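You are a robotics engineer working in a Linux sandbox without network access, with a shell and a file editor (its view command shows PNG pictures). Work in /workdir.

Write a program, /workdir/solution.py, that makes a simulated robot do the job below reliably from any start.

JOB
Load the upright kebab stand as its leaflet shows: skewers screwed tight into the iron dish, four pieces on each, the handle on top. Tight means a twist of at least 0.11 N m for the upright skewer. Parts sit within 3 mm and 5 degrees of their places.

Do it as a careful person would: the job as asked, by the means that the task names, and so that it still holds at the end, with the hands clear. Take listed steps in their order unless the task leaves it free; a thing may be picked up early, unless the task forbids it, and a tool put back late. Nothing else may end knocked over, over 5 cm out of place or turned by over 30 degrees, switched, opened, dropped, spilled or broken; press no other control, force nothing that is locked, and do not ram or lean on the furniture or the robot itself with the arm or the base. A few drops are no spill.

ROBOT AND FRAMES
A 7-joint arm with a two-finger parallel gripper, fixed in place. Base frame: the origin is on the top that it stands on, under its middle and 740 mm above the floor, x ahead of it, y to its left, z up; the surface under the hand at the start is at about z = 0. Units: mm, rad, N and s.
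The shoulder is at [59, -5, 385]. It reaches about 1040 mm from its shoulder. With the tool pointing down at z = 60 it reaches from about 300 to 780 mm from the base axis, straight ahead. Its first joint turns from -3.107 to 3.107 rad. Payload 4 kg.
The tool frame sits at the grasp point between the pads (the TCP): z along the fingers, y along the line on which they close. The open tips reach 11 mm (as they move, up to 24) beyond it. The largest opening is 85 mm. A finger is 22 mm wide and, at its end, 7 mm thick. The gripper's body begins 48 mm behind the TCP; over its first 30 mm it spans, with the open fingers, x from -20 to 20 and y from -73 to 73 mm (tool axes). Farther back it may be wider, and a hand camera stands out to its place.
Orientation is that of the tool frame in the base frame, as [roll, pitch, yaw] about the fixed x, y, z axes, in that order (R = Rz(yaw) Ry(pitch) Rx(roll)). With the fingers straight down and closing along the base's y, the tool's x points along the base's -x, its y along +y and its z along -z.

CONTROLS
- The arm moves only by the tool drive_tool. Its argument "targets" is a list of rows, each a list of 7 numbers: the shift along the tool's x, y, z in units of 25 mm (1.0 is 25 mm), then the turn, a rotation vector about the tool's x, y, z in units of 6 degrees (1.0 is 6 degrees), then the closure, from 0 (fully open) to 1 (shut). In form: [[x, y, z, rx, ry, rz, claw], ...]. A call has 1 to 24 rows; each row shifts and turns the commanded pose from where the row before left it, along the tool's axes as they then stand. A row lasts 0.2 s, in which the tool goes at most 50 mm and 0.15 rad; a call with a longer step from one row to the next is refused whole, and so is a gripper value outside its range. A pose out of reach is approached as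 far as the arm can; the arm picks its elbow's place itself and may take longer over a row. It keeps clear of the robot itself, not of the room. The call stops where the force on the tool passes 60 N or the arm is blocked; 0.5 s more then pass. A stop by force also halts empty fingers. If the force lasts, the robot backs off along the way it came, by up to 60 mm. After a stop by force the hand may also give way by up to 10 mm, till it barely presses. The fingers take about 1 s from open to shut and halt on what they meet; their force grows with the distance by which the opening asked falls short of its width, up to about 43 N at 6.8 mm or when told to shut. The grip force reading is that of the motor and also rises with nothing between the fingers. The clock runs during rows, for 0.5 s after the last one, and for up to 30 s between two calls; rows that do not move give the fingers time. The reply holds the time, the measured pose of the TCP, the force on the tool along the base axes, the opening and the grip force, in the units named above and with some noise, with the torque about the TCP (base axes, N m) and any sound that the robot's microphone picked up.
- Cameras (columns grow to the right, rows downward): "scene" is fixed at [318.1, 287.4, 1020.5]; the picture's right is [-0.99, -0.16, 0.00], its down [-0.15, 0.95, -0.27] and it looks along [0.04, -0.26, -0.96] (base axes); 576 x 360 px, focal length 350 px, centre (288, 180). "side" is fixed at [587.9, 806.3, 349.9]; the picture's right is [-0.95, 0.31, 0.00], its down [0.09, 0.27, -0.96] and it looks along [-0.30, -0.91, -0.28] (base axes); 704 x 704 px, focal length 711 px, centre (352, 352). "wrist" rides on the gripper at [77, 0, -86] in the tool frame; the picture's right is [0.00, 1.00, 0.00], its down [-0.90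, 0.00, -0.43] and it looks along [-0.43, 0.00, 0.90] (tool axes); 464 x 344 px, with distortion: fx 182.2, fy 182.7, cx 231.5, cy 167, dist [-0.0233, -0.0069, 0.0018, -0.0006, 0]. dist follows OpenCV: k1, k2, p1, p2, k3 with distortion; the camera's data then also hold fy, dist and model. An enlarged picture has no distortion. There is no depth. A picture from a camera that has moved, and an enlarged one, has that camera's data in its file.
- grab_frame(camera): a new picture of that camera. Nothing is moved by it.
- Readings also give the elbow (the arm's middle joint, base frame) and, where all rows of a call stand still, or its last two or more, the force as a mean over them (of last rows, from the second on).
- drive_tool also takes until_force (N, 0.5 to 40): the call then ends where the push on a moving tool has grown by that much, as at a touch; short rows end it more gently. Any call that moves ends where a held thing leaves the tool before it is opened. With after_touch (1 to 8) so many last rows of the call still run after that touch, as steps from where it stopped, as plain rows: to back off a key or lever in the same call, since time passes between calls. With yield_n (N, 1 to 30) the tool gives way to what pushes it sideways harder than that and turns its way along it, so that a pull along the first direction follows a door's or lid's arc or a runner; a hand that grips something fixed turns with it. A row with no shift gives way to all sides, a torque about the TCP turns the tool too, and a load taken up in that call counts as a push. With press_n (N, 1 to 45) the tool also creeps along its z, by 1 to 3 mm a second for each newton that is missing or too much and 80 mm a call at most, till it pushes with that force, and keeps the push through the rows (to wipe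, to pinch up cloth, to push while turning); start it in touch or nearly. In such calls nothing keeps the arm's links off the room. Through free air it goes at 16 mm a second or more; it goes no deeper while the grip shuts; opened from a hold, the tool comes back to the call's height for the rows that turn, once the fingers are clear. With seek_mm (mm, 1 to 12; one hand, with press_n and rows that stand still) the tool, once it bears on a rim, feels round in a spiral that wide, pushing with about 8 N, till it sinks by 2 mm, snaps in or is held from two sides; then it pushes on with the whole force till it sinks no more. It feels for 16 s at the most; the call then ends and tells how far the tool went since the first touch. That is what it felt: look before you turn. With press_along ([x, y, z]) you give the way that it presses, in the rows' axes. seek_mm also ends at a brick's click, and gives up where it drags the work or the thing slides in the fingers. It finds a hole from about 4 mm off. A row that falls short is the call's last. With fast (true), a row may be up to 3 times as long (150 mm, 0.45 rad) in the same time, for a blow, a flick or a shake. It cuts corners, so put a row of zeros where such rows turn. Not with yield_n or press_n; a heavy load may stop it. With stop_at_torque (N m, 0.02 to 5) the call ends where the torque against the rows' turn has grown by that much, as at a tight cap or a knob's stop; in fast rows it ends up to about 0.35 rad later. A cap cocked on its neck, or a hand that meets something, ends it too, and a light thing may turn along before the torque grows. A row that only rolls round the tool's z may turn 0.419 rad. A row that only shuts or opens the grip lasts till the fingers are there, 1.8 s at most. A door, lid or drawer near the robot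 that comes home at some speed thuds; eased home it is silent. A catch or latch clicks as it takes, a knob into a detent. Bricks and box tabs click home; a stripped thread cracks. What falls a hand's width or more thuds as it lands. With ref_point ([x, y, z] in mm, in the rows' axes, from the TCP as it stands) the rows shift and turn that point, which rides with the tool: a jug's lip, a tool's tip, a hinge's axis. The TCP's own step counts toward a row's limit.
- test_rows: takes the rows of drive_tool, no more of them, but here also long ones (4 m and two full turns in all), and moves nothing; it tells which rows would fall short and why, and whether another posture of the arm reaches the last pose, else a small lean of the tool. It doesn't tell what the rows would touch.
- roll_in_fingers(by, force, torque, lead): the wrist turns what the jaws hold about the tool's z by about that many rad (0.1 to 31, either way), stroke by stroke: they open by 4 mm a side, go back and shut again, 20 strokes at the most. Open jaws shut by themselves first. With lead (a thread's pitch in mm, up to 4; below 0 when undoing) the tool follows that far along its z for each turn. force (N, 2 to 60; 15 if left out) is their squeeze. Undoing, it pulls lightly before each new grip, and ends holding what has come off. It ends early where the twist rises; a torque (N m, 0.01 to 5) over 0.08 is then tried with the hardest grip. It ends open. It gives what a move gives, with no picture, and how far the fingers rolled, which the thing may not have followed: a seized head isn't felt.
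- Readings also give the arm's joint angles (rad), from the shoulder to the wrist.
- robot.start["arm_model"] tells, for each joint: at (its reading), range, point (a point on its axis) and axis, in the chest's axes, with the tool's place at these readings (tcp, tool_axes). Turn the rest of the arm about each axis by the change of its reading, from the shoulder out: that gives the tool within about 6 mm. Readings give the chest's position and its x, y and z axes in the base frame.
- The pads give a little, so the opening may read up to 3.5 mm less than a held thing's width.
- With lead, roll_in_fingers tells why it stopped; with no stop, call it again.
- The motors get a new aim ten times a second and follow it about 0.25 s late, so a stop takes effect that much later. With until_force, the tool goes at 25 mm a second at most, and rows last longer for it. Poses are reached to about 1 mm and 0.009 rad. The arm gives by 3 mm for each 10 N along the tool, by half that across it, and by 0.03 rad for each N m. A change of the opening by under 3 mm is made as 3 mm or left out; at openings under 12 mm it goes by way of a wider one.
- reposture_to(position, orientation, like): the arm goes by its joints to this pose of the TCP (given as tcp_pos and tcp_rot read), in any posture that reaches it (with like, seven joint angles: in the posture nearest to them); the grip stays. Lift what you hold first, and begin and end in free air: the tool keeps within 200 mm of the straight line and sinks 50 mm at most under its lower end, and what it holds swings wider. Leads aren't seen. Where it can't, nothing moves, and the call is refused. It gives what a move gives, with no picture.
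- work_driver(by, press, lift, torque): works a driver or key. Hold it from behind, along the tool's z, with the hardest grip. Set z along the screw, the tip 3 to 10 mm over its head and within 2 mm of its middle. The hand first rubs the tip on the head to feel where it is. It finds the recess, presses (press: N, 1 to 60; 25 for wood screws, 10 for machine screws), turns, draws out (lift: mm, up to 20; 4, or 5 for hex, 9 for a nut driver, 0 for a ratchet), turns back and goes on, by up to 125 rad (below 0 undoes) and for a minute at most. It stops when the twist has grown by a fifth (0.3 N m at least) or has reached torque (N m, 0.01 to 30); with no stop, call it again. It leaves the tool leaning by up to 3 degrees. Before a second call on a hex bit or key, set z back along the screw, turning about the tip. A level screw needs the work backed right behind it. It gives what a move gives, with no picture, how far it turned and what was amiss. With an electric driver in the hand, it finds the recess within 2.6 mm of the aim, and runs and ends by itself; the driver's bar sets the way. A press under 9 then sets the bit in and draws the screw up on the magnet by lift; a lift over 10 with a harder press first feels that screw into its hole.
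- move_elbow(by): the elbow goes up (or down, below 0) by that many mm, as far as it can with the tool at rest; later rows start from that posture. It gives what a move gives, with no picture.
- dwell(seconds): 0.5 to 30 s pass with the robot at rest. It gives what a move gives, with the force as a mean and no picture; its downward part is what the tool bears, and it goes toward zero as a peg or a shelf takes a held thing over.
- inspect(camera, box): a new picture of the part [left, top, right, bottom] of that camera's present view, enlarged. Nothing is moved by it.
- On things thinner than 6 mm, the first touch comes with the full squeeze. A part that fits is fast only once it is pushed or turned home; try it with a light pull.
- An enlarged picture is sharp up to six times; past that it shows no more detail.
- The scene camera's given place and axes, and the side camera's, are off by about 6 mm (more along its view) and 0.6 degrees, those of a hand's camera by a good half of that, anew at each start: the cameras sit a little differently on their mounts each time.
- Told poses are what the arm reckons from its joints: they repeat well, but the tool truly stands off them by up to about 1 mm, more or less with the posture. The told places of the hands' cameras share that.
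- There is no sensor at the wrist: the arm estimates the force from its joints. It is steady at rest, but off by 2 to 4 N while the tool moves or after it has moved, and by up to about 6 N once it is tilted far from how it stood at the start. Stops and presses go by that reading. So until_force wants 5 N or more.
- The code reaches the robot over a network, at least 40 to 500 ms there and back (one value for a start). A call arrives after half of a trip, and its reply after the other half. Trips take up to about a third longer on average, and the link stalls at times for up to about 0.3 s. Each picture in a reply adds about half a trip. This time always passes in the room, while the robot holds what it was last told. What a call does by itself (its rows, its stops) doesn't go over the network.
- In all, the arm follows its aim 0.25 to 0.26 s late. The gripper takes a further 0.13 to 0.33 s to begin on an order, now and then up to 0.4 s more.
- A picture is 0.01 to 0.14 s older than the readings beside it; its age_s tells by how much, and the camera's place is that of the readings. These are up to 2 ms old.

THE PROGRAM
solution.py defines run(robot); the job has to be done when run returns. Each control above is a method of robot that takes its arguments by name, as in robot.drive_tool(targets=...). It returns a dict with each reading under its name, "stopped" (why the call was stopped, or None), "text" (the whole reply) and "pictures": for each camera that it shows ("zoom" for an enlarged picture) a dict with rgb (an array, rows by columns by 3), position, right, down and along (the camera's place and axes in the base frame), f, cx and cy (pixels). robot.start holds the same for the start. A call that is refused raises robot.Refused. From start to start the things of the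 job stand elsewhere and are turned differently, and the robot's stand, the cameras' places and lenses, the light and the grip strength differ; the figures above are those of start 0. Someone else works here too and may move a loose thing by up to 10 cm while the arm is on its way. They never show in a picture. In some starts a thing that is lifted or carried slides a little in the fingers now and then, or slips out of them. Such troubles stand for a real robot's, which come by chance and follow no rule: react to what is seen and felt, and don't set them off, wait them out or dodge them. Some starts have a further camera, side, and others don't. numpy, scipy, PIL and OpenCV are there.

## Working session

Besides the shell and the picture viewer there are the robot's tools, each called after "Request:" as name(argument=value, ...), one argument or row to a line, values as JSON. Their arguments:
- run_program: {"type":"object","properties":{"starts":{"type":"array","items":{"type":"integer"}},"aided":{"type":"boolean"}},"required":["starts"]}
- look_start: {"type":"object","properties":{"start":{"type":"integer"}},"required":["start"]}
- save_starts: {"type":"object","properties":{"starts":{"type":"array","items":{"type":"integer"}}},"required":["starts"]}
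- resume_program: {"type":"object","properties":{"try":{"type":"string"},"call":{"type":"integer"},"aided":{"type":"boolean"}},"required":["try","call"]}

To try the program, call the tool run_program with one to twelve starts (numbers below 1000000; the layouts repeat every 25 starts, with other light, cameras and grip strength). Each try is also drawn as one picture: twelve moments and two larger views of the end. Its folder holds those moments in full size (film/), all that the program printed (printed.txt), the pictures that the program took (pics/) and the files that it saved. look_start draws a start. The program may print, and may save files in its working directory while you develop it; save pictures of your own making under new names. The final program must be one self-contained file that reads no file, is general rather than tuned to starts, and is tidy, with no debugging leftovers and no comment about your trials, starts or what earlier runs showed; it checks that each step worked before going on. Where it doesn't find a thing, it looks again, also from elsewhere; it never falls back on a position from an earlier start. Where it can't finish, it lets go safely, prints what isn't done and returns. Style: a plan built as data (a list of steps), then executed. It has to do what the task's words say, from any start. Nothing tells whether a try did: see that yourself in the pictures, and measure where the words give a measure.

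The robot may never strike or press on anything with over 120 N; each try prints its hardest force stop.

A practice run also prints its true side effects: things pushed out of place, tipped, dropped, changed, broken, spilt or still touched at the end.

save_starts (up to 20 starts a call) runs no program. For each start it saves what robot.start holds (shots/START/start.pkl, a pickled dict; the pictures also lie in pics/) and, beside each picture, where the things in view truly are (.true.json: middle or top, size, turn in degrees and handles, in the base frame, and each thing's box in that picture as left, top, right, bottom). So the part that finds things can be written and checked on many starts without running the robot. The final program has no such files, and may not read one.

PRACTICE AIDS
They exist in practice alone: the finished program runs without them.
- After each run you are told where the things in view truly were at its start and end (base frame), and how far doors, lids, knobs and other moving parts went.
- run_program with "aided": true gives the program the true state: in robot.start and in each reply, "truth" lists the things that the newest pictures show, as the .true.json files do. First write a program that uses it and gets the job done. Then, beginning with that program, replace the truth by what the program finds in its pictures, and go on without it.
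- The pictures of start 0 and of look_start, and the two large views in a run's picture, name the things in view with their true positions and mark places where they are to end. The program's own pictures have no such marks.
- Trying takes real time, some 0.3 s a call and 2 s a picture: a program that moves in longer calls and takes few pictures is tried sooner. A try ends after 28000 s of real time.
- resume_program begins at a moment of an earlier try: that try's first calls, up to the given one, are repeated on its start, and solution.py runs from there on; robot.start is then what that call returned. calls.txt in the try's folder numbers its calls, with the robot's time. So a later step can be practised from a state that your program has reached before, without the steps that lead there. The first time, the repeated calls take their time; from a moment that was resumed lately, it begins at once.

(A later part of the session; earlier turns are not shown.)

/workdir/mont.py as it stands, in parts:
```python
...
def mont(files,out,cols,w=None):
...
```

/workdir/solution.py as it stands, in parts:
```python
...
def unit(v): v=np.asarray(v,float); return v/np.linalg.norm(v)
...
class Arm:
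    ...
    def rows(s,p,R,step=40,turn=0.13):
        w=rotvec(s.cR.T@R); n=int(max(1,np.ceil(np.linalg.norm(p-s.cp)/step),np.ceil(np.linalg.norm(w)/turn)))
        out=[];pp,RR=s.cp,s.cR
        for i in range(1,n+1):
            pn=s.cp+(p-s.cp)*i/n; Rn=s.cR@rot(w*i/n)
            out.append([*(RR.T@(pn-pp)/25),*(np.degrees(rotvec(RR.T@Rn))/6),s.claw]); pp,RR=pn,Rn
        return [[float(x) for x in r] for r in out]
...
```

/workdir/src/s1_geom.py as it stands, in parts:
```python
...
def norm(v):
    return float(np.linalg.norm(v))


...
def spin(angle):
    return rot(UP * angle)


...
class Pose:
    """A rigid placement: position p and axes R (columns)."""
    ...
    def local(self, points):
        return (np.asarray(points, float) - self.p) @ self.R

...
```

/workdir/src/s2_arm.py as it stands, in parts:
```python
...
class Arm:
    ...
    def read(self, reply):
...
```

```bash
cd /workdir && cat ex/base.py && cat mont.py && head -c 5000 truths.txt && cat shots/0/pics/000_scene.true.json | head -c 3000
```

```text
import numpy as np, pickle, cv2
from scipy.spatial.transform import Rotation as Rot
np.set_printoptions(precision=2,suppress=True,linewidth=170)
UP=np.array([0,0,1.])
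def unit(v): v=np.asarray(v,float); return v/np.linalg.norm(v)
def rot(v): return Rot.from_rotvec(v).as_matrix()
def rotvec(R): return Rot.from_matrix(R).as_rotvec()
def down(az,tilt=0.):
    """camera side of the tool toward azimuth az; tilt>0 leans the wrist away from the camera side"""
    x=np.array([np.cos(az),np.sin(az),0]);z=-UP
    return np.c_[x,np.cross(z,x),z]@rot([0,tilt,0])
CAM=np.array([77,0,-86.])
class Arm:
    def __init__(s,robot):
        s.r=robot; s.take(robot.start); s.cp,s.cR=s.p.copy(),s.R.copy(); s.claw=max(0,min(1,1-s.last['width']/85.2)); s.log=[]
    def take(s,r,tag=None):
        s.last=r; s.p=np.array(r['tcp_pos']); s.R=Rot.from_euler('xyz',r['tcp_rot']).as_matrix(); s.q=np.array(r['joint angles'])
        if tag:
            known=('t','tcp_pos','tcp_rot','contact_force','wrist_torque','width','grasp_force','joint angles','elbow','chest position','chest axes','pictures','text','truth',"joints allow a turn about the tool's z of")
            print(tag,'t',r['t'],'p',r['tcp_pos'],'dp',s.p-s.cp,'dR',np.degrees(rotvec(s.R@s.cR.T)),'F',r['contact_force'],'T',r['wrist_torque'],'w',r['width'],r['grasp_force'],{k:v for k,v in r.items() if k not in known and v is not None})
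        return r
    def sync(s): s.cp,s.cR=s.p.copy(),s.R.copy()
    def rows(s,p,R,step=40,turn=0.13):
        w=rotvec(s.cR.T@R); n=int(max(1,np.ceil(np.linalg.norm(p-s.cp)/step),np.ceil(np.linalg.norm(w)/turn)))
        out=[];pp,RR=s.cp,s.cR
        for i in range(1,n+1):
            pn=s.cp+(p-s.cp)*i/n; Rn=s.cR@rot(w*i/n)
            out.append([*(RR.T@(pn-pp)/25),*(np.degrees(rotvec(RR.T@Rn))/6),s.claw]); pp,RR=pn,Rn
        return [[float(x) for x in r] for r in out]
    def go(s,p,R=None,tag='go',step=40,still=2,**kw):
        p=np.array(p,float); R=s.cR if R is None else R
        rows=s.rows(p,R,step)+[[0,0,0,0,0,0,s.claw]]*still
        s.cp,s.cR=p,R
        for i in range(0,len(rows),24):
            r=s.take(s.r.drive_tool(targets=rows[i:i+24],**kw),tag)
            if r['stopped']: s.sync(); break
        return r
    def grip(s,w,tag='grip'):
        s.claw=float(np.clip(1-w/85,0,1)); return s.take(s.r.drive_tool(targets=[[0,0,0,0,0,0,s.claw]]*3),tag)
    def zoom(s,P,size,camera='wrist'):
        c=s.r.start['pictures'].get(camera) or s.r.grab_frame(camera=camera)['pictures'][camera]
        if camera=='wrist':
            q=s.R.T@(np.array(P)-s.p)-CAM
            x,y,z=q[1],q@[-.9022,0,-.4313],q@[-.4313,0,.9022]
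        else:
            q=np.array(P)-c['position']; x,y,z=q@c['right'],q@c['down'],q@c['along']
        u,v=c['cx']+c['f']*x/z,c['cy']+c['f']*y/z; h=c['f']*size/2/z
        H,W=c['rgb'].shape[:2]
        box=[int(max(0,u-h)),int(max(0,v-h)),int(min(W,u+h)),int(min(H,v+h))]
        z=s.r.inspect(camera=camera,box=box)
        s.log.append(dict(pic=z['pictures']['zoom'],p=s.p,R=s.R,q=s.q,w=s.last['width'],truth=z.get('truth'),camera=camera))
        return z
def show(r,name):
    for t in r.get('truth') or []:
        if name in t['name']: print('   truth',t['name'],t['centre'],t['yaw'],t['tilt'],t['foot_top_z'])
import sys,cv2,numpy as np
def mont(files,out,cols,w=None):
    ims=[cv2.imread(f) if isinstance(f,str) else f for f in files]
    if w: ims=[cv2.resize(i,(w,int(i.shape[0]*w/i.shape[1])),interpolation=cv2.INTER_AREA if w<i.shape[1] else cv2.INTER_CUBIC) for i in ims]
    H=max(i.shape[0] for i in ims);W=max(i.shape[1] for i in ims)
    rows=(len(ims)+cols-1)//cols
    o=np.zeros((rows*H,cols*W,3),np.uint8)
    for k,i in enumerate(ims):
        o[k//cols*H:k//cols*H+i.shape[0],k%cols*W:k%cols*W+i.shape[1]]=i
    cv2.imwrite(out,o)
if __name__=='__main__':
    mont(sys.argv[4:],sys.argv[1],int(sys.argv[2]),int(sys.argv[3]) or None)
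== start 0 [471.7, -239.6, 334.5] [3.142, 0.0, -3.142] ['scene', 'wrist', 'side'] [ 318.1  287.4 1020.5] 350.5 [0.1, 0.1, 384.9]
   green tikka cu [314, 91, 14] [31, 31, 27] -62 tilt 0 [0, 27] 
   green tikka cu [618, 172, 16] [31, 31, 27] 133 tilt 90 [0, 31] 
   green tikka cu [653, 135, 14] [31, 31, 27] -146 tilt 0 [0, 27] 
   iron drip dish [342, -119, 14] [172, 172, 27] -46 tilt 0 [0, 27] 
   onion chunk [370, 53, 9] [36, 36, 18] 140 tilt 0 [0, 18] 
   onion chunk [462, 290, 9] [36, 36, 18] -140 tilt 0 [0, 18] 
   onion chunk [570, -52, 15] [36, 36, 18] -29 tilt 45 [-6, 37] 
   orange tikka c [384, 185, 18] [32, 32, 28] -115 tilt 45 [-4, 39] 
   orange tikka c [490, 43, 26] [32, 32, 28] -87 tilt 0 [12, 40] 
   orange tikka c [520, 161, 26] [32, 32, 28] -168 tilt 0 [12, 40] 
   paneer cube [410, -18, 10] [30, 30, 20] 52 tilt 0 [0, 20] 
   paneer cube [518, 262, 13] [30, 30, 20] 170 tilt 18 [-2, 28] 
   paneer cube [654, -26, 10] [30, 30, 20] -23 tilt 0 [0, 20] 
   three-armed ha [109, -331, 16] [97, 86, 32] 135 tilt 0 [0, 32] 
   upright skewer [140, -145, 80] [28, 27, 132] -155 tilt 0 [14, 146] 
   upright skewer [170, -208, 80] [28, 27, 132] -155 tilt 0 [14, 146] 
== start 1 [508.2, 114.3, 256.1] [-3.142, 0.0, 3.142] ['scene', 'wrist', 'side'] [ 235.7 -463.8 1063.1] 439.1 [-0.0, -0.0, 384.9]
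   green tikka cu [262, 47, 14] [31, 31, 27] 44 tilt 0 [0, 27] 
   green tikka cu [331, 136, 16] [31, 31, 27] 45 tilt 90 [0, 31] 
   green tikka cu [444, 55, 26] [31, 31, 27] -108 tilt 0 [12, 39] 
   iron drip dish [620, -105, 14] [172, 172, 27] 152 tilt 0 [0, 27] 
   onion chunk [352, -215, 9] [36, 36, 18] -54 tilt 0 [0, 18] 
   onion chunk [480, 186, 9] [36, 36, 18] -84 tilt 0 [0, 18] 
   onion chunk [506, -219, 9] [36, 36, 18] -4 tilt 0 [0, 18] 
   orange tikka c [405, 210, 14] [32, 32, 28] -144 tilt 0 [0, 28] 
   orange tikka c [453, -140, 14] [32, 32, 28] 22 tilt 0 [0, 28] 
   orange tikka c [530, 113, 14] [32, 32, 28] 124 tilt 0 [0, 28] 
   paneer cube [283, -140, 10] [30, 30, 20] -20 tilt 0 [0, 20] 
   paneer cube [433, -195, 10] [30, 30, 20] 38 tilt 0 [0, 20] 
   paneer cube [554, 32, 22] [30, 30, 20] 157 tilt 0 [12, 32] 
   three-armed ha [859, -325, 16] [97, 86, 32] -93 tilt 0 [0, 32] 
   upright skewer [603, -438, 80] [28, 27, 132] -23 tilt 0 [14, 146] 
   upright skewer [631, -374, 80] [28, 27, 132] -23 tilt 0 [14, 146] 
== start 2 [464.0, 205.6, 283.6] [-3.141, 0.0, -3.141] ['scene', 'wrist', 'side'] [ 431.9 -340.3 1055.4] 494.5 [0.1, 0.2, 384.8]
   green tikka cu [223, 167, 14] [31, 31, 27] 129 tilt 0 [0, 27] 
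   green tikka cu [389, 86, 26] [31, 31, 27] -173 tilt 0 [12, 39] 
   green tikka cu [468, 157, 17] [31, 31, 27] 24 tilt 45 [-4, 38] 
   iron drip dish [501, -100, 14] [172, 172, 27] 133 tilt 0 [0, 27] 
   onion chunk [280, 97, 21] [36, 36, 18] -176 tilt 0 [12, 30] 
   onion chunk [350, -153, 9] [36, 36, 18] -51 tilt 0 [0, 18] 
   onion chunk [410, -18, 15] [36, 36, 18] -166 tilt 45 [-9, 39] 
   orange tikka c [160, 37, 14] [32, 32, 28] -109 tilt 0 [0, 28] 
   orange tikka c [317, 28, 26] [32, 32, 28] -26 tilt 0 [12, 40] 
   orange tikka c [395, 184, 26] [32, 32, 28] -155 tilt 0 [12, 40] 
   paneer cube [250, -98, 10] [30, 30, 20] -109 tilt 0 [0, 20] 
   paneer cube [296, 235, 10] [30, 30, 20] 78 tilt 0 [0, 20] 
   paneer cube [614, -19, 10] [30, 30, 20] -90 tilt 0 [0, 20] 
   three-armed ha [809, -195, 16] [97, 86, 32] -63 tilt 0 [0, 32] 
   upright skewer [522, -315, 80] [28, 27, 132] -54 tilt 0 [14, 146] 
   upright skewer [578, -274, 80] [28, 27, 132] -54 tilt 0 [14, 146] 
== start 3 [420.2, 178.5, 295.9] [-3.14, 0.002, 3.14] ['scene', 'wrist', 'side'] [ 226.7  300.5 1099.3] 327.0 [0.0, 0.0, 384.8]
   green tikka cu [176, 570, 26] [31, 31, 27] 41 tilt 0 [12, 39] 
   green tikka cu [337, 522, 26] [31, 31, 27] 116 tilt 0 [12, 39] 
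   green tikka cu [357, 600, 16] [31, 31, 27] -84 tilt 18 [-2, 34] 
   iron drip dish [325, 232, 14] [172, 172, 27] -87 tilt 0 [0, 27] 
   onion chunk [156, 340, 9] [36, 36, 18] -111 tilt 0 [0, 18] 
   onion chunk [279, 597, 14] [36, 36, 18] -2 tilt 29 [-3, 31] 
   onion chunk [281, 472, 21] [36, 36, 18] -174 tilt 0 [12, 30] 
   orange tikka c [112, 560, 14] [32, 32, 28] 77 tilt 0 [0, 28] 
   orange tikka c [141, 477, 14] [32, 32, 28] -116 tilt 0 [0, 28] 
   orange tikka c [490, 570, 14] [32, 32, 28] 77 tilt 0 [0, 28] 
   paneer cube [212, 407, 22] [30, 30, 20] -41 tilt 0 [12, 32] 
   paneer cube [293, 381, 22] [30, 30, 20] -29 tilt 0 [12, 32] 
   paneer cube [418, 607, 10] [30, 30, 20] 128 tilt 0 [0, 20] 
   three-armed ha [346, -85, 16] [97, 86, 32] 24 tilt 0 [0, 32] 
   upright skewer [222, 32, 80] [28, 27, 132] -77 tilt 0 [14, 146] 
   upright skewer [290, 47, 80] [28, 27, 132] -77 tilt 0 [14, 146] 
== start 4 [370.8, -419.8, 268.3] [-3.142, 0.0, -3.142] ['scene', 'wrist', 'side'] [ 503.8  -46.5 1075.8] 414.0 [-0.1, 0.1, 384.9]
   green tikka cu [421, -96, 14] [31, 31, 27] 91 tilt 0 [0, 27] 
   green tikka cu [532, -404, 26] [31, 31, 27] -66 tilt 0 [12, 39] 
   g{"time_s": 0.0, "things": [{"name": "iron drip dish", "centre": [342.0, -119.0, 14.0], "size": [172.0, 172.0, 27.0], "yaw": -46.0, "tilt": 0, "foot_top_z": [0.0, 27.0], "box": [269, 116, 326, 169]}, {"name": "orange tikka cube", "centre": [520.0, 161.0, 26.0], "size": [32.0, 32.0, 28.0], "yaw": -168.0, "tilt": 0, "foot_top_z": [12.0, 40.0], "box": [214, 217, 228, 229]}, {"name": "orange tikka cube", "centre": [490.0, 43.0, 26.0], "size": [32.0, 32.0, 28.0], "yaw": -87.0, "tilt": 0, "foot_top_z": [12.0, 40.0], "box": [233, 179, 245, 191]}, {"name": "orange tikka cube", "centre": [384.0, 185.0, 18.0], "size": [32.0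, 32.0, 28.0], "yaw": -115.0, "tilt": 45, "foot_top_z": [-4.0, 39.0], "box": [260, 232, 275, 247]}, {"name": "onion chunk", "centre": [462.0, 290.0, 9.0], "size": [36.0, 36.0, 18.0], "yaw": -140.0, "tilt": 0, "foot_top_z": [0.0, 18.0], "box": [227, 266, 240, 280]}, {"name": "onion chunk", "centre": [370.0, 53.0, 9.0], "size": [36.0, 36.0, 18.0], "yaw": 140.0, "tilt": 0, "foot_top_z": [0.0, 18.0], "box": [273, 190, 286, 202]}, {"name": "onion chunk", "centre": [570.0, -52.0, 15.0], "size": [36.0, 36.0, 18.0], "yaw": -29.0, "tilt": 45, "foot_top_z": [-6.0, 37.0], "box": [214, 147, 226, 158]}, {"name": "green tikka cube", "centre": [618.0, 172.0, 16.0], "size": [31.0, 31.0, 27.0], "yaw": 133.0, "tilt": 90, "foot_top_z": [0.0, 31.0], "box": [181, 215, 194, 229]}, {"name": "green tikka cube", "centre": [653.0, 135.0, 14.0], "size": [31.0, 31.0, 27.0], "yaw": -146.0, "tilt": 0, "foot_top_z": [0.0, 27.0], "box": [172, 201, 186, 215]}, {"name": "green tikka cube", "centre": [314.0, 91.0, 14.0], "size": [31.0, 31.0, 27.0], "yaw": -62.0, "tilt": 0, "foot_top_z": [0.0, 27.0], "box": [290, 204, 303, 217]}, {"name": "paneer cube", "centre": [518.0, 262.0, 13.0], "size": [30.0, 30.0, 20.0], "yaw": 170.0, "tilt": 18, "foot_top_z": [-2.0, 28.0], "box": [209, 253, 222, 266]}, {"name": "paneer cube", "centre": [654.0, -26.0, 10.0], "size": [30.0, 30.0, 20.0], "yaw": -23.0, "tilt": 0, "foot_top_z": [0.0, 20.0], "box": [185, 150, 198, 163]}, {"name": "paneer cube", "centre": [410.0, -18.0, 10.0], "size": [30.0, 30.0, 20.0], "yaw": 52.0, "tilt": 0, "foot_top_z": [0.0, 20.0], "box": [264, 164, 277, 177]}, {"name": "three-armed handle", "centre": [109.0, -331.0, 16.0], "size": [97.0, 86.0, 32.0], "yaw": 135.0, "tilt": 0, "foot_top_z": [0.0, 32.0], "box": [359, 85, 389, 111]}, {"name": "upright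 skewer", "centre": [140.0, -145.0, 80.0], "size": [28.0, 27.0, 132.0], "yaw": -155.0, "tilt": 0, "foot_top_z": [14.0, 146.0], "box": [359, 126, 375, 148]}, {"name": "upright skewer", "centre": [170.0, -208.0, 80.0], "size": [28.0, 27.0, 132.0], "yaw": -155.0, "tilt": 0, "foot_top_z": [14.0, 146.0], "box": [352, 103, 366, 128]}]}
```

View /workdir/start0/pics/000_side.png

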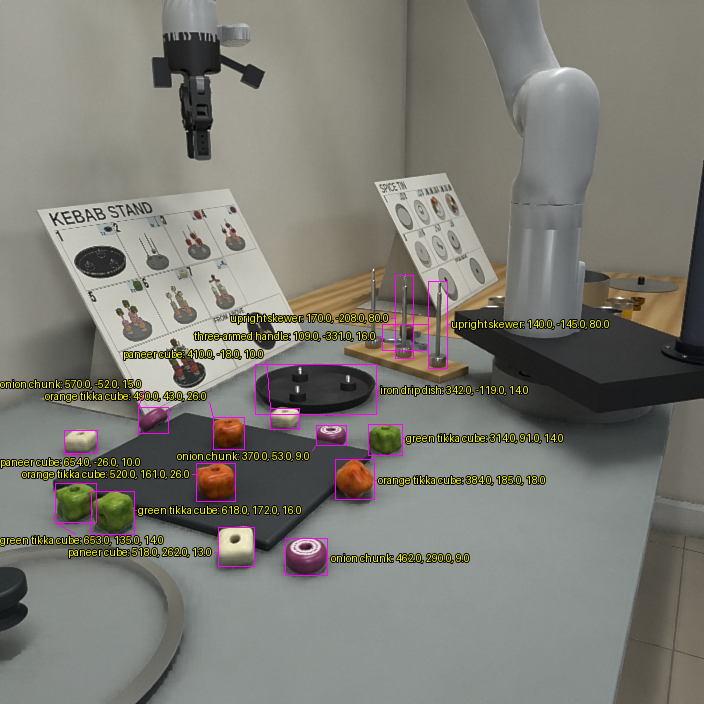

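```bash
cd /workdir && python3 - <<'E'
import pickle,cv2
from mont import mont
ims=[]
for s in range(12):
    st=pickle.load(open(f'shots/{s}/start.pkl','rb'))
    im=st['pictures']['scene']['rgb'][...,::-1].copy(); cv2.putText(im,str(s),(5,20),0,.7,(0,255,255),2); ims.append(im)
mont(ims,'v/sc.png',3)
E
ls runs; ls shots | wc -l
```

```text
003_start0
004_start0
005_start0
006_start2
006_start26
006_start28
007_start0
007_start25
007_start50
007_start75
008_start0
009_start50
010_start0
25
```

View /workdir/v/sc.png

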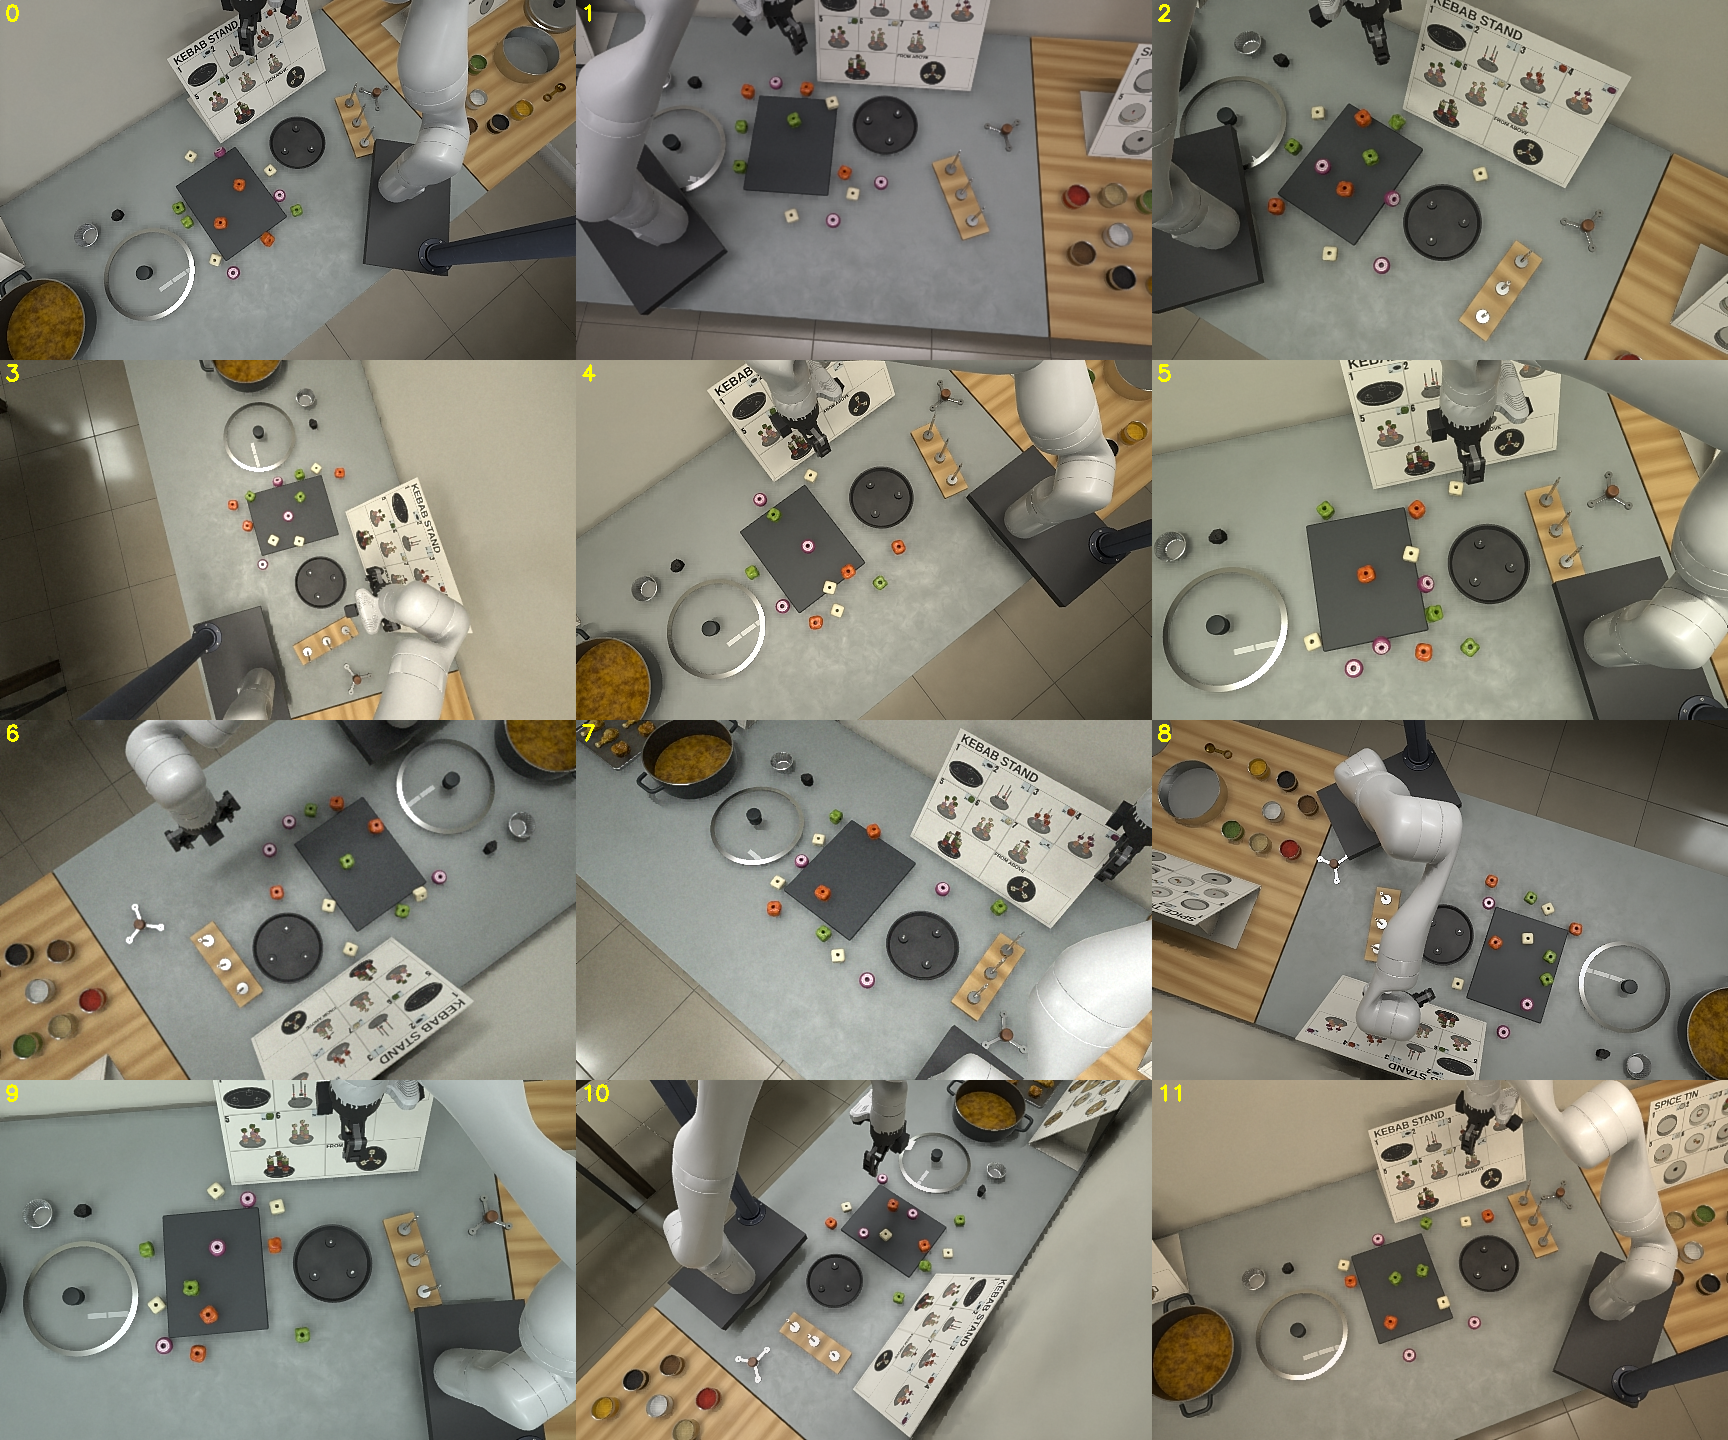

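Request:
save_starts(
  starts=[100,101,102,103,104,105,106,107,108,109,110,111,112,113,114,115,116,117,118,119],
)

```text
shots/100: start.pkl, pics/000_scene.true.json, pics/000_wrist.true.json, pics/000_side.true.json
shots/101: start.pkl, pics/000_scene.true.json, pics/000_wrist.true.json, pics/000_side.true.json
shots/102: start.pkl, pics/000_scene.true.json, pics/000_wrist.true.json, pics/000_side.true.json
shots/103: start.pkl, pics/000_scene.true.json, pics/000_wrist.true.json, pics/000_side.true.json
shots/104: start.pkl, pics/000_scene.true.json, pics/000_wrist.true.json, pics/000_side.true.json
shots/105: start.pkl, pics/000_scene.true.json, pics/000_wrist.true.json, pics/000_side.true.json
shots/106: start.pkl, pics/000_scene.true.json, pics/000_wrist.true.json, pics/000_side.true.json
shots/107: start.pkl, pics/000_scene.true.json, pics/000_wrist.true.json, pics/000_side.true.json
shots/108: start.pkl, pics/000_scene.true.json, pics/000_wrist.true.json, pics/000_side.true.json
shots/109: start.pkl, pics/000_scene.true.json, pics/000_wrist.true.json, pics/000_side.true.json
shots/110: start.pkl, pics/000_scene.true.json, pics/000_wrist.true.json, pics/000_side.true.json
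shots/111: start.pkl, pics/000_scene.true.json, pics/000_wrist.true.json, pics/000_side.true.json
shots/112: start.pkl, pics/000_scene.true.json, pics/000_wrist.true.json, pics/000_side.true.json
shots/113: start.pkl, pics/000_scene.true.json, pics/000_wrist.true.json, pics/000_side.true.json
shots/114: start.pkl, pics/000_scene.true.json, pics/000_wrist.true.json, pics/000_side.true.json
shots/115: start.pkl, pics/000_scene.true.json, pics/000_wrist.true.json, pics/000_side.true.json
shots/116: start.pkl, pics/000_scene.true.json, pics/000_wrist.true.json, pics/000_side.true.json
shots/117: start.pkl, pics/000_scene.true.json, pics/000_wrist.true.json, pics/000_side.true.json
shots/118: start.pkl, pics/000_scene.true.json, pics/000_wrist.true.json, pics/000_side.true.json
shots/119: start.pkl, pics/000_scene.true.json, pics/000_wrist.true.json, pics/000_side.true.json
```

Request:
save_starts(
  starts=[120,121,122,123,124,125,126,127,128,129,130,131,132,133,134,135,136,137,138,139],
)

```text
shots/120: start.pkl, pics/000_scene.true.json, pics/000_wrist.true.json, pics/000_side.true.json
shots/121: start.pkl, pics/000_scene.true.json, pics/000_wrist.true.json, pics/000_side.true.json
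shots/122: start.pkl, pics/000_scene.true.json, pics/000_wrist.true.json, pics/000_side.true.json
shots/123: start.pkl, pics/000_scene.true.json, pics/000_wrist.true.json, pics/000_side.true.json
shots/124: start.pkl, pics/000_scene.true.json, pics/000_wrist.true.json, pics/000_side.true.json
shots/125: start.pkl, pics/000_scene.true.json, pics/000_wrist.true.json, pics/000_side.true.json
shots/126: start.pkl, pics/000_scene.true.json, pics/000_wrist.true.json, pics/000_side.true.json
shots/127: start.pkl, pics/000_scene.true.json, pics/000_wrist.true.json, pics/000_side.true.json
shots/128: start.pkl, pics/000_scene.true.json, pics/000_wrist.true.json, pics/000_side.true.json
shots/129: start.pkl, pics/000_scene.true.json, pics/000_wrist.true.json, pics/000_side.true.json
shots/130: start.pkl, pics/000_scene.true.json, pics/000_wrist.true.json, pics/000_side.true.json
shots/131: start.pkl, pics/000_scene.true.json, pics/000_wrist.true.json, pics/000_side.true.json
shots/132: start.pkl, pics/000_scene.true.json, pics/000_wrist.true.json, pics/000_side.true.json
shots/133: start.pkl, pics/000_scene.true.json, pics/000_wrist.true.json, pics/000_side.true.json
shots/134: start.pkl, pics/000_scene.true.json, pics/000_wrist.true.json, pics/000_side.true.json
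shots/135: start.pkl, pics/000_scene.true.json, pics/000_wrist.true.json, pics/000_side.true.json
shots/136: start.pkl, pics/000_scene.true.json, pics/000_wrist.true.json, pics/000_side.true.json
shots/137: start.pkl, pics/000_scene.true.json, pics/000_wrist.true.json, pics/000_side.true.json
shots/138: start.pkl, pics/000_scene.true.json, pics/000_wrist.true.json, pics/000_side.true.json
shots/139: start.pkl, pics/000_scene.true.json, pics/000_wrist.true.json, pics/000_side.true.json
```

```bash
cd /workdir && cat ex/e7.py; echo ------; cat ex/e5.py | head -60
```

```text
def run(robot):
    a=Arm(robot)
    def go(*x,**k): return a.go(*x,tag=None,**k)
    def tr():
        r=robot.grab_frame(camera='wrist')
        return [(t['centre'][2],t['yaw']) for t in r['truth'] if ('skewer' in t['name'] and t['centre'][0]>250) or 'dish' in t['name']]
    S=np.array([a.p[0],a.p[1],26.])
    a.grip(38,None); go(a.p+[0,0,120])
    az=np.radians(40); th=np.radians(-37)
    go(a.cp,down(az)); R=down(az,th); go(S+[0,0,170]-R[:,2]*13.5,R)
    go(S-R[:,2]*13.5,step=10,until_force=10,still=0)
    def Tz(): r=a.take(robot.dwell(seconds=.5)); return r['wrist_torque'][2]
    def turn(d,dz=0,**k):
        nonlocal az
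        az+=np.radians(d); R=down(az,th); r=go(S-R[:,2]*13.5-[0,0,dz],R,**k)
        extra=[l for l in r['text'].split('\n') if 'sound' in l or 'hear' in l or 'stop' in l or 'crack' in l]
        if extra: print(extra)
        return r
    print(tr())
    a.grip(0,None); turn(15); turn(15); a.grip(38,None); print('undone',tr())
    for k in range(11):
        t0=Tz(); a.grip(0,None); t1=Tz(); r=turn(-5); t2=r['wrist_torque'][2]; t3=Tz(); a.grip(38,None); t4=a.last['wrist_torque'][2]
        print(k,t0,t1,'turned',t2,t3,'open',t4,'diff',round(t2-t4,2),tr())
    turn(50)
    for k in range(3):
        a.grip(0,None); r=turn(0,dz=4*(k+1)); r=turn(-10,dz=4*(k+1)); t2=r['wrist_torque'][2]; F=r['contact_force']; a.grip(38,None); t4=a.last['wrist_torque'][2]
        print('pressed',F,'diff',round(t2-t4,2),tr()); turn(0)
------
def run(robot):
    a=Arm(robot)
    def go(*x,**k): return a.go(*x,tag=None,**k)
    go([450,-100,330],down(np.radians(-100)));go([420,100,260],down(np.radians(-14)))
    go([420,150,200]); a.grip(0,None)
    a.zoom(a.p+[0,0,110],330,'side'); a.zoom(a.p+[0,0,260],600,'side')
    go([420,150,200],down(np.radians(76))); a.zoom(a.p+[0,0,110],330,'side')
    a.grip(45,None); a.zoom(a.p+[0,0,110],330,'side')
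    a.grip(85,None); a.zoom(a.p+[0,0,110],330,'side')
    for w in (85,60,45,30,15):
        a.grip(w,None); a.zoom(a.p,130)
    pickle.dump(a.log,open('log.pkl','wb'))
```

```bash
cd /workdir && grep -n "roll_in\|until_force\|press_n\|seek" ex/e[2-6].py | cut -c1-220; cat > src/s0_head.py <<'E'
"""Loads the upright kebab stand as its leaflet shows.

The scene camera gives a rough map of the counter. The hand camera measures
each part just before it is gripped and again before it is fitted.
"""

import functools
import itertools

import cv2
import numpy as np
from scipy import ndimage
from scipy.spatial.transform import Rotation
E
cat > src/s3_view.py <<'E'


# --------------------------------------------------------------------------
# Pictures
# --------------------------------------------------------------------------


def sample(image, pixels):
    """The image at these pixel places (..., 2); NaN outside it."""
    flat = np.asarray(pixels, np.float32).reshape(-1, 2)
    padded = np.resize(flat, (len(flat) // 1024 + 1, 1024, 2))
    values = cv2.remap(image, padded, None, cv2.INTER_LINEAR, borderValue=(np.nan,) * 4)
    return values.reshape(-1, *image.shape[2:])[:len(flat)].reshape(pixels.shape[:-1] + image.shape[2:])


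def blur(image, sigma):
    return cv2.GaussianBlur(image, (0, 0), sigma)


def slopes(image):
    """The change per pixel along the columns and the rows."""
    return np.stack([cv2.Sobel(image, cv2.CV_32F, 1, 0, scale=0.125),
                     cv2.Sobel(image, cv2.CV_32F, 0, 1, scale=0.125)], -1)


def softened(vectors, half):
    """The vectors with their lengths eased toward one; a length of `half` gives 0.7."""
    return np.nan_to_num(vectors / np.sqrt((vectors ** 2).sum(-1, keepdims=True) + half ** 2))


def doubled(vectors):
    """The vectors with their angles doubled, so that opposite ones agree."""
    x, y = vectors[..., 0], vectors[..., 1]
    return np.stack([x * x - y * y, 2 * x * y], -1)


def tones(rgb):
    """Brightness, red against green, and yellow against blue, all as logarithms."""
    r, g, b = np.moveaxis(np.log(rgb + np.float32(12)), -1, 0)
    return np.stack([0.3 * r + 0.55 * g + 0.15 * b, r - g, (r + g) / 2 - b], -1)


class View:
    """A picture without distortion, and where it was taken from."""

    def __init__(self, picture, mount=None):
        self.rgb = picture["rgb"]
        self.tones = tones(self.rgb.astype(np.float32))
        self.told = Pose(picture["position"], Rotation.from_matrix(
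            np.column_stack([picture["right"], picture["down"], picture["along"]])).as_matrix())
        self.pose = self.told if mount is None else self.told @ mount
        self.focal = picture["f"]
        self.centre = np.array([picture["cx"], picture["cy"]]) - 0.5

    def project(self, points):
        q = self.pose.local(points)
        return q[..., :2] / np.maximum(q[..., 2:], 1.0) * self.focal + self.centre

    def rays(self, pixels):
        flat = (np.asarray(pixels, float) - self.centre) / self.focal
        return unit(np.concatenate([flat, np.ones_like(flat[..., :1])], -1) @ self.pose.R.T)

    def onto(self, pixels, z):
        rays = self.rays(pixels)
        return self.pose.p + rays * (z - self.pose.p[2]) / rays[..., 2:]

    def scale(self, point):
        """Pixels per millimetre at this point."""
        return self.focal / self.pose.local(point)[2]


class Chart:
    """A view redrawn from straight above, true to scale at one height."""

    def __init__(self, view, centre, reach, cell):
        self.view, self.cell = view, cell
        steps = np.arange(-int(reach / cell), int(reach / cell) + 1) * cell
        self.points = np.stack([*np.meshgrid(steps, steps), np.zeros((len(steps),) * 2)], -1) + centre
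        source = blur(view.tones, max(0.3, 0.4 * cell * view.focal / norm(view.pose.p - centre)))
        self.tones = sample(source, view.project(self.points))

    def edges(self, channel, half):
        return softened(slopes(blur(self.tones[..., channel], 0.8)) / self.cell, half)

    def distances(self, point):
        return np.linalg.norm(self.points[..., :2] - point[:2], axis=-1)

    def match(self, field, points, normals, turns, allowed=True, signed=True):
        """The best score, and the pose, at which an outline with these normals lies on the field's edges."""
        half = int(np.linalg.norm(points, axis=1).max() / self.cell) + 2
        field = np.pad(field if signed else doubled(field), ((half, half), (half, half), (0, 0))).astype(np.float32)
        best = (-1.0, None)
        for turn in turns:
            R = spin(turn)[:2, :2]
            cells = np.round(points @ R.T / self.cell).astype(int) + half
            pattern = np.zeros((2 * half + 1, 2 * half + 1, 2), np.float32)
            np.add.at(pattern, (cells[:, 1], cells[:, 0]), normals @ R.T if signed else doubled(normals @ R.T))
            scores = np.where(allowed, cv2.matchTemplate(field, pattern, cv2.TM_CCORR) / len(points), -1)
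            place = np.unravel_index(scores.argmax(), scores.shape)
            if scores[place] > best[0]:
                best = (float(scores[place]), Pose(self.points[place], spin(turn)))
        return best


def circle(radius, count=48, centre=(0, 0)):
    """Points round a circle, and their outward normals."""
    angles = np.arange(count) * 2 * np.pi / count
    normals = np.column_stack([np.cos(angles), np.sin(angles)])
    return normals * radius + centre, normals


def polygon(corners, spacing, closed=True):
    """Points along the sides between counter-clockwise corners, and their outward normals."""
    corners = np.array(corners, float)
    points, normals = [], []
    for a, b in zip(corners if closed else corners[:-1], np.roll(corners, -1, 0)):
        count = max(1, round(norm(b - a) / spacing))
        points.append(a + (np.arange(count)[:, None] + 0.5) / count * (b - a))
        normals.append(np.tile(unit([b[1] - a[1], a[0] - b[0]]), (count, 1)))
    return np.vstack(points), np.vstack(normals)


def rectangle(size, spacing):
    return polygon(np.array([[-1, -1], [1, -1], [1, 1], [-1, 1]]) * size[:2] / 2, spacing)
E
cat > build.py <<'E'
import glob,sys
def source(extra=()):
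    return ''.join(open(f).read() for f in sorted(glob.glob('/workdir/src/s*.py')))+''.join('\n\n'+open(f).read() for f in extra)
if __name__=='__main__':
    open('/workdir/solution.py','w').write(source(sys.argv[1:]))
E
cat > lib.py <<'E'
import sys,pickle,json,glob,time,os
sys.path.insert(0,'/workdir')
from build import source
open('/tmp/_sol.py','w').write(source())
exec(compile(source(),'/tmp/_sol.py','exec'))
from mont import mont
np.set_printoptions(precision=2,suppress=True,linewidth=170)
def start(s):
    st=pickle.load(open(f'/workdir/shots/{s}/start.pkl','rb'))
    tr={}
    for c in ('scene','wrist','side'):
        f=f'/workdir/shots/{s}/pics/000_{c}.true.json'
        if os.path.exists(f):
            for t in json.load(open(f))['things']: tr[(t['name'],tuple(t['centre']))]=t
    return st,list(tr.values())
def bgr(v): return np.ascontiguousarray(v.rgb[...,::-1])
def dots(im,px,col=(0,255,255),r=1,k=1):
    for p in np.asarray(px).reshape(-1,2):
        if np.all(np.abs(p)<1e4): cv2.circle(im,tuple(np.round(((p+.5)*k-.5)*16).astype(int).tolist()),int(r*16),col,-1,cv2.LINE_AA,4)
def label(im,t,at=(4,16),col=(0,255,255),s=.5): cv2.putText(im,str(t),at,0,s,col,1,cv2.LINE_AA)
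STARTS=sorted(int(d) for d in os.listdir('/workdir/shots'))
E
cat > t1.py <<'E'
from lib import *
# sizes of slate, rack; leaflet geometry
ims=[]
for s in (2,7,9,5):
    st,tr=start(s); v=View(st['pictures']['scene'])
    d=[t for t in tr if 'dish' in t['name']][0]
    ch=Chart(v,np.array([*d['centre'][:2],12]),440,1.0)
    im=sample(v.rgb.astype(np.float32),v.project(ch.points)); im=np.nan_to_num(im)[...,::-1].astype(np.uint8).copy()
    ims.append(im)
    sc,p=Chart(v,np.array([*d['centre'][:2],15]),400,3.).match(Chart(v,np.array([*d['centre'][:2],15]),400,3.).edges(0,.01),*circle(86),[0])
    print(s,sc,p.p,d['centre'])
    ch=Chart(v,np.array([*d['centre'][:2],12]),500,3.)
    e=ch.edges(0,.03); best=[]
    for L in (252,256,260,264):
        for W in (196,200,204,208,212):
            best.append((ch.match(e,*rectangle(np.array([L,W]),8),np.arange(0,180,2)*DEG)[0],L,W))
    print(sorted(best)[-3:])
mont(ims,'v/a.png',2,800)
E
time python3 t1.py
```

```text
ex/e2.py:10:        r=a.take(robot.roll_in_fingers(by=6.28,force=20,torque=0.16,lead=1.0),'roll'); a.sync(); look()
ex/e2.py:25:    a.go([296,-106,160],step=5,until_force=8,still=0); show(a.zoom(a.p+[0,0,-14],60),'orange'); look()
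ex/e2.py:26:    a.go([296,-106,85],step=5,until_force=8,still=0); show(a.zoom(a.p+[0,0,-14],60),'orange'); look()
ex/e4.py:14:    go(stud+[0,0,110-12],step=2,until_force=8,still=0)
ex/e4.py:27:    r=robot.roll_in_fingers(by=2.0,force=20,torque=0.16,lead=1.0)
ex/e6.py:11:    a.go(S-R[:,2]*13.5,step=10,until_force=10,still=0)
2 0.9915852546691895 [ 504. -118.   15.] [501.0, -100.0, 14.0]
[(0.8201747536659241, 264, 208), (0.8210029602050781, 260, 212), (0.8607873916625977, 264, 212)]
7 0.9943460822105408 [ 280. -258.   15.] [277.0, -258.0, 14.0]
[(0.5605419278144836, 252, 212), (0.6644102334976196, 264, 208), (0.668289065361023, 264, 212)]
9 0.994024932384491 [ 259. -251.   15.] [271.0, -242.0, 14.0]
[(0.5705119967460632, 256, 208), (0.6192962527275085, 264, 212), (0.6214460730552673, 264, 208)]
5 0.9951338768005371 [ 226. -209.   15.] [220.0, -212.0, 14.0]
[(0.5445919632911682, 260, 212), (0.5501880049705505, 256, 212), (0.5570492148399353, 252, 212)]
real	1m1.813s
user	1m0.833s
sys	0m0.423s
```

View /workdir/v/a.png

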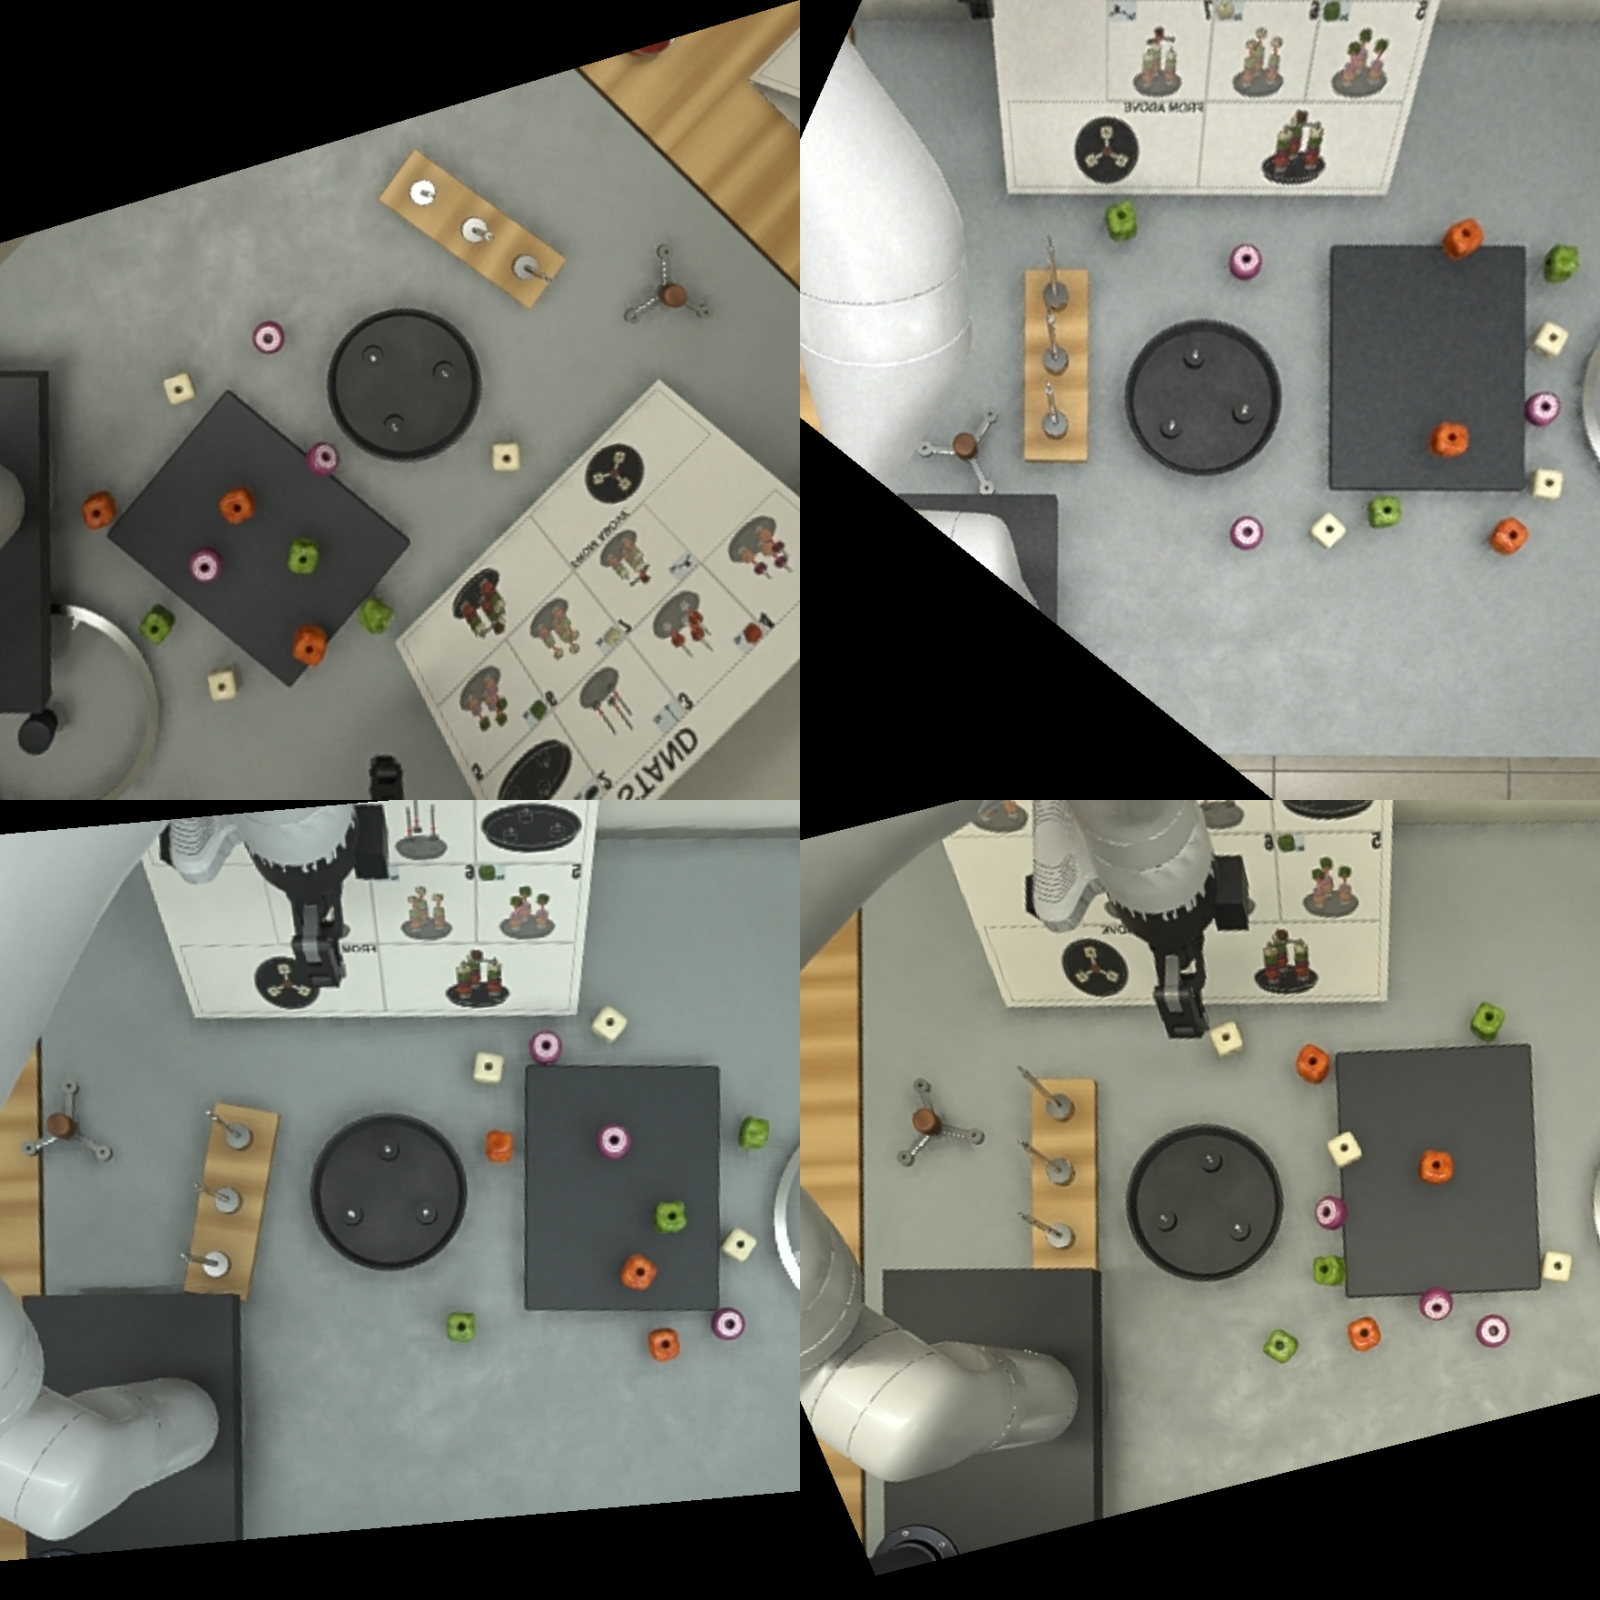

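```bash
cd /workdir && cat > t2.py <<'E'
from lib import *
import collections
st_=collections.defaultdict(list)
for s in STARTS:
    st,tr=start(s); v=View(st['pictures']['scene'])
    sc=json.load(open(f'shots/{s}/pics/000_scene.true.json'))['things']
    d=[t for t in tr if 'dish' in t['name']][0]
    ring=np.c_[circle(100,60,d['centre'][:2])[0],np.zeros(60)]
    base=np.nanmedian(sample(v.tones,v.project(ring)),0)
    st_['counter'].append(base)
    for t in sc:
        l,tp,r,b=t['box']; c=np.array([(l+r)/2-.5,(tp+b)/2-.5]); rad=min(r-l,b-tp)/2
        k=t['name'].split()[0]
        if k in('upright',): continue
        if k=='three-armed': px=v.project(np.array(t['centre'])+[0,0,14])-v.project(np.array(t['centre']))+c; px=px+circle(1,8)[0]
        else: px=c+circle(rad*.55,24)[0]
        st_[k].append(np.nanmedian(sample(v.tones,px),0)-base)
for k,a in st_.items():
    a=np.array(a); print(k,len(a)); print('   ',*[np.nanpercentile(a[:,i],[0,2,10,50,90,98,100]) for i in range(3)])
E
python3 t2.py
```

```text
Traceback (most recent call last):
  File "/workdir/t2.py", line 12, in <module>
    l,tp,r,b=t['box']; c=np.array([(l+r)/2-.5,(tp+b)/2-.5]); rad=min(r-l,b-tp)/2
             ~^^^^^^^
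KeyError: 'box'
```

```bash
cd /workdir && sed -i "s/    for t in sc:/    for t in [t for t in sc if 'box' in t]:/" t2.py && python3 t2.py
```

```text
counter 65
    [4.62 4.77 4.86 4.97 5.11 5.19 5.21] [-0.1  -0.08 -0.07 -0.03  0.01  0.07  0.08] [-0.06 -0.04 -0.02  0.03  0.11  0.16  0.16]
iron 65
    [-0.84 -0.76 -0.68 -0.61 -0.52 -0.09  0.19] [0.   0.01 0.02 0.03 0.03 0.04 0.04] [-0.01 -0.01 -0.01 -0.    0.    0.01  0.01]
orange 193
    [-0.78 -0.57 -0.42 -0.19 -0.01  0.08  0.23] [0.4  0.47 0.53 0.65 0.71 0.75 0.79] [0.41 0.46 0.59 0.87 1.04 1.18 1.28]
onion 194
    [-0.39 -0.23  0.02  0.36  0.49  0.56  0.62] [0.   0.05 0.11 0.17 0.25 0.38 0.58] [-0.08 -0.07 -0.04 -0.01  0.    0.02  0.02]
green 194
    [-0.7  -0.43 -0.33 -0.11  0.03  0.14  0.27] [-0.18 -0.17 -0.16 -0.14 -0.11 -0.1  -0.09] [0.38 0.4  0.46 0.63 0.74 0.81 0.84]
paneer 195
    [-0.86  0.09  0.3   0.45  0.53  0.61  0.69] [-0.05 -0.    0.03  0.06  0.07  0.08  0.08] [0.03 0.05 0.12 0.17 0.18 0.2  0.21]
three-armed 65
    [-1.2  -1.06 -0.86 -0.45 -0.11 -0.01  0.03] [-0.    0.02  0.16  0.27  0.34  0.35  0.35] [0.01 0.02 0.16 0.35 0.44 0.46 0.46]
```

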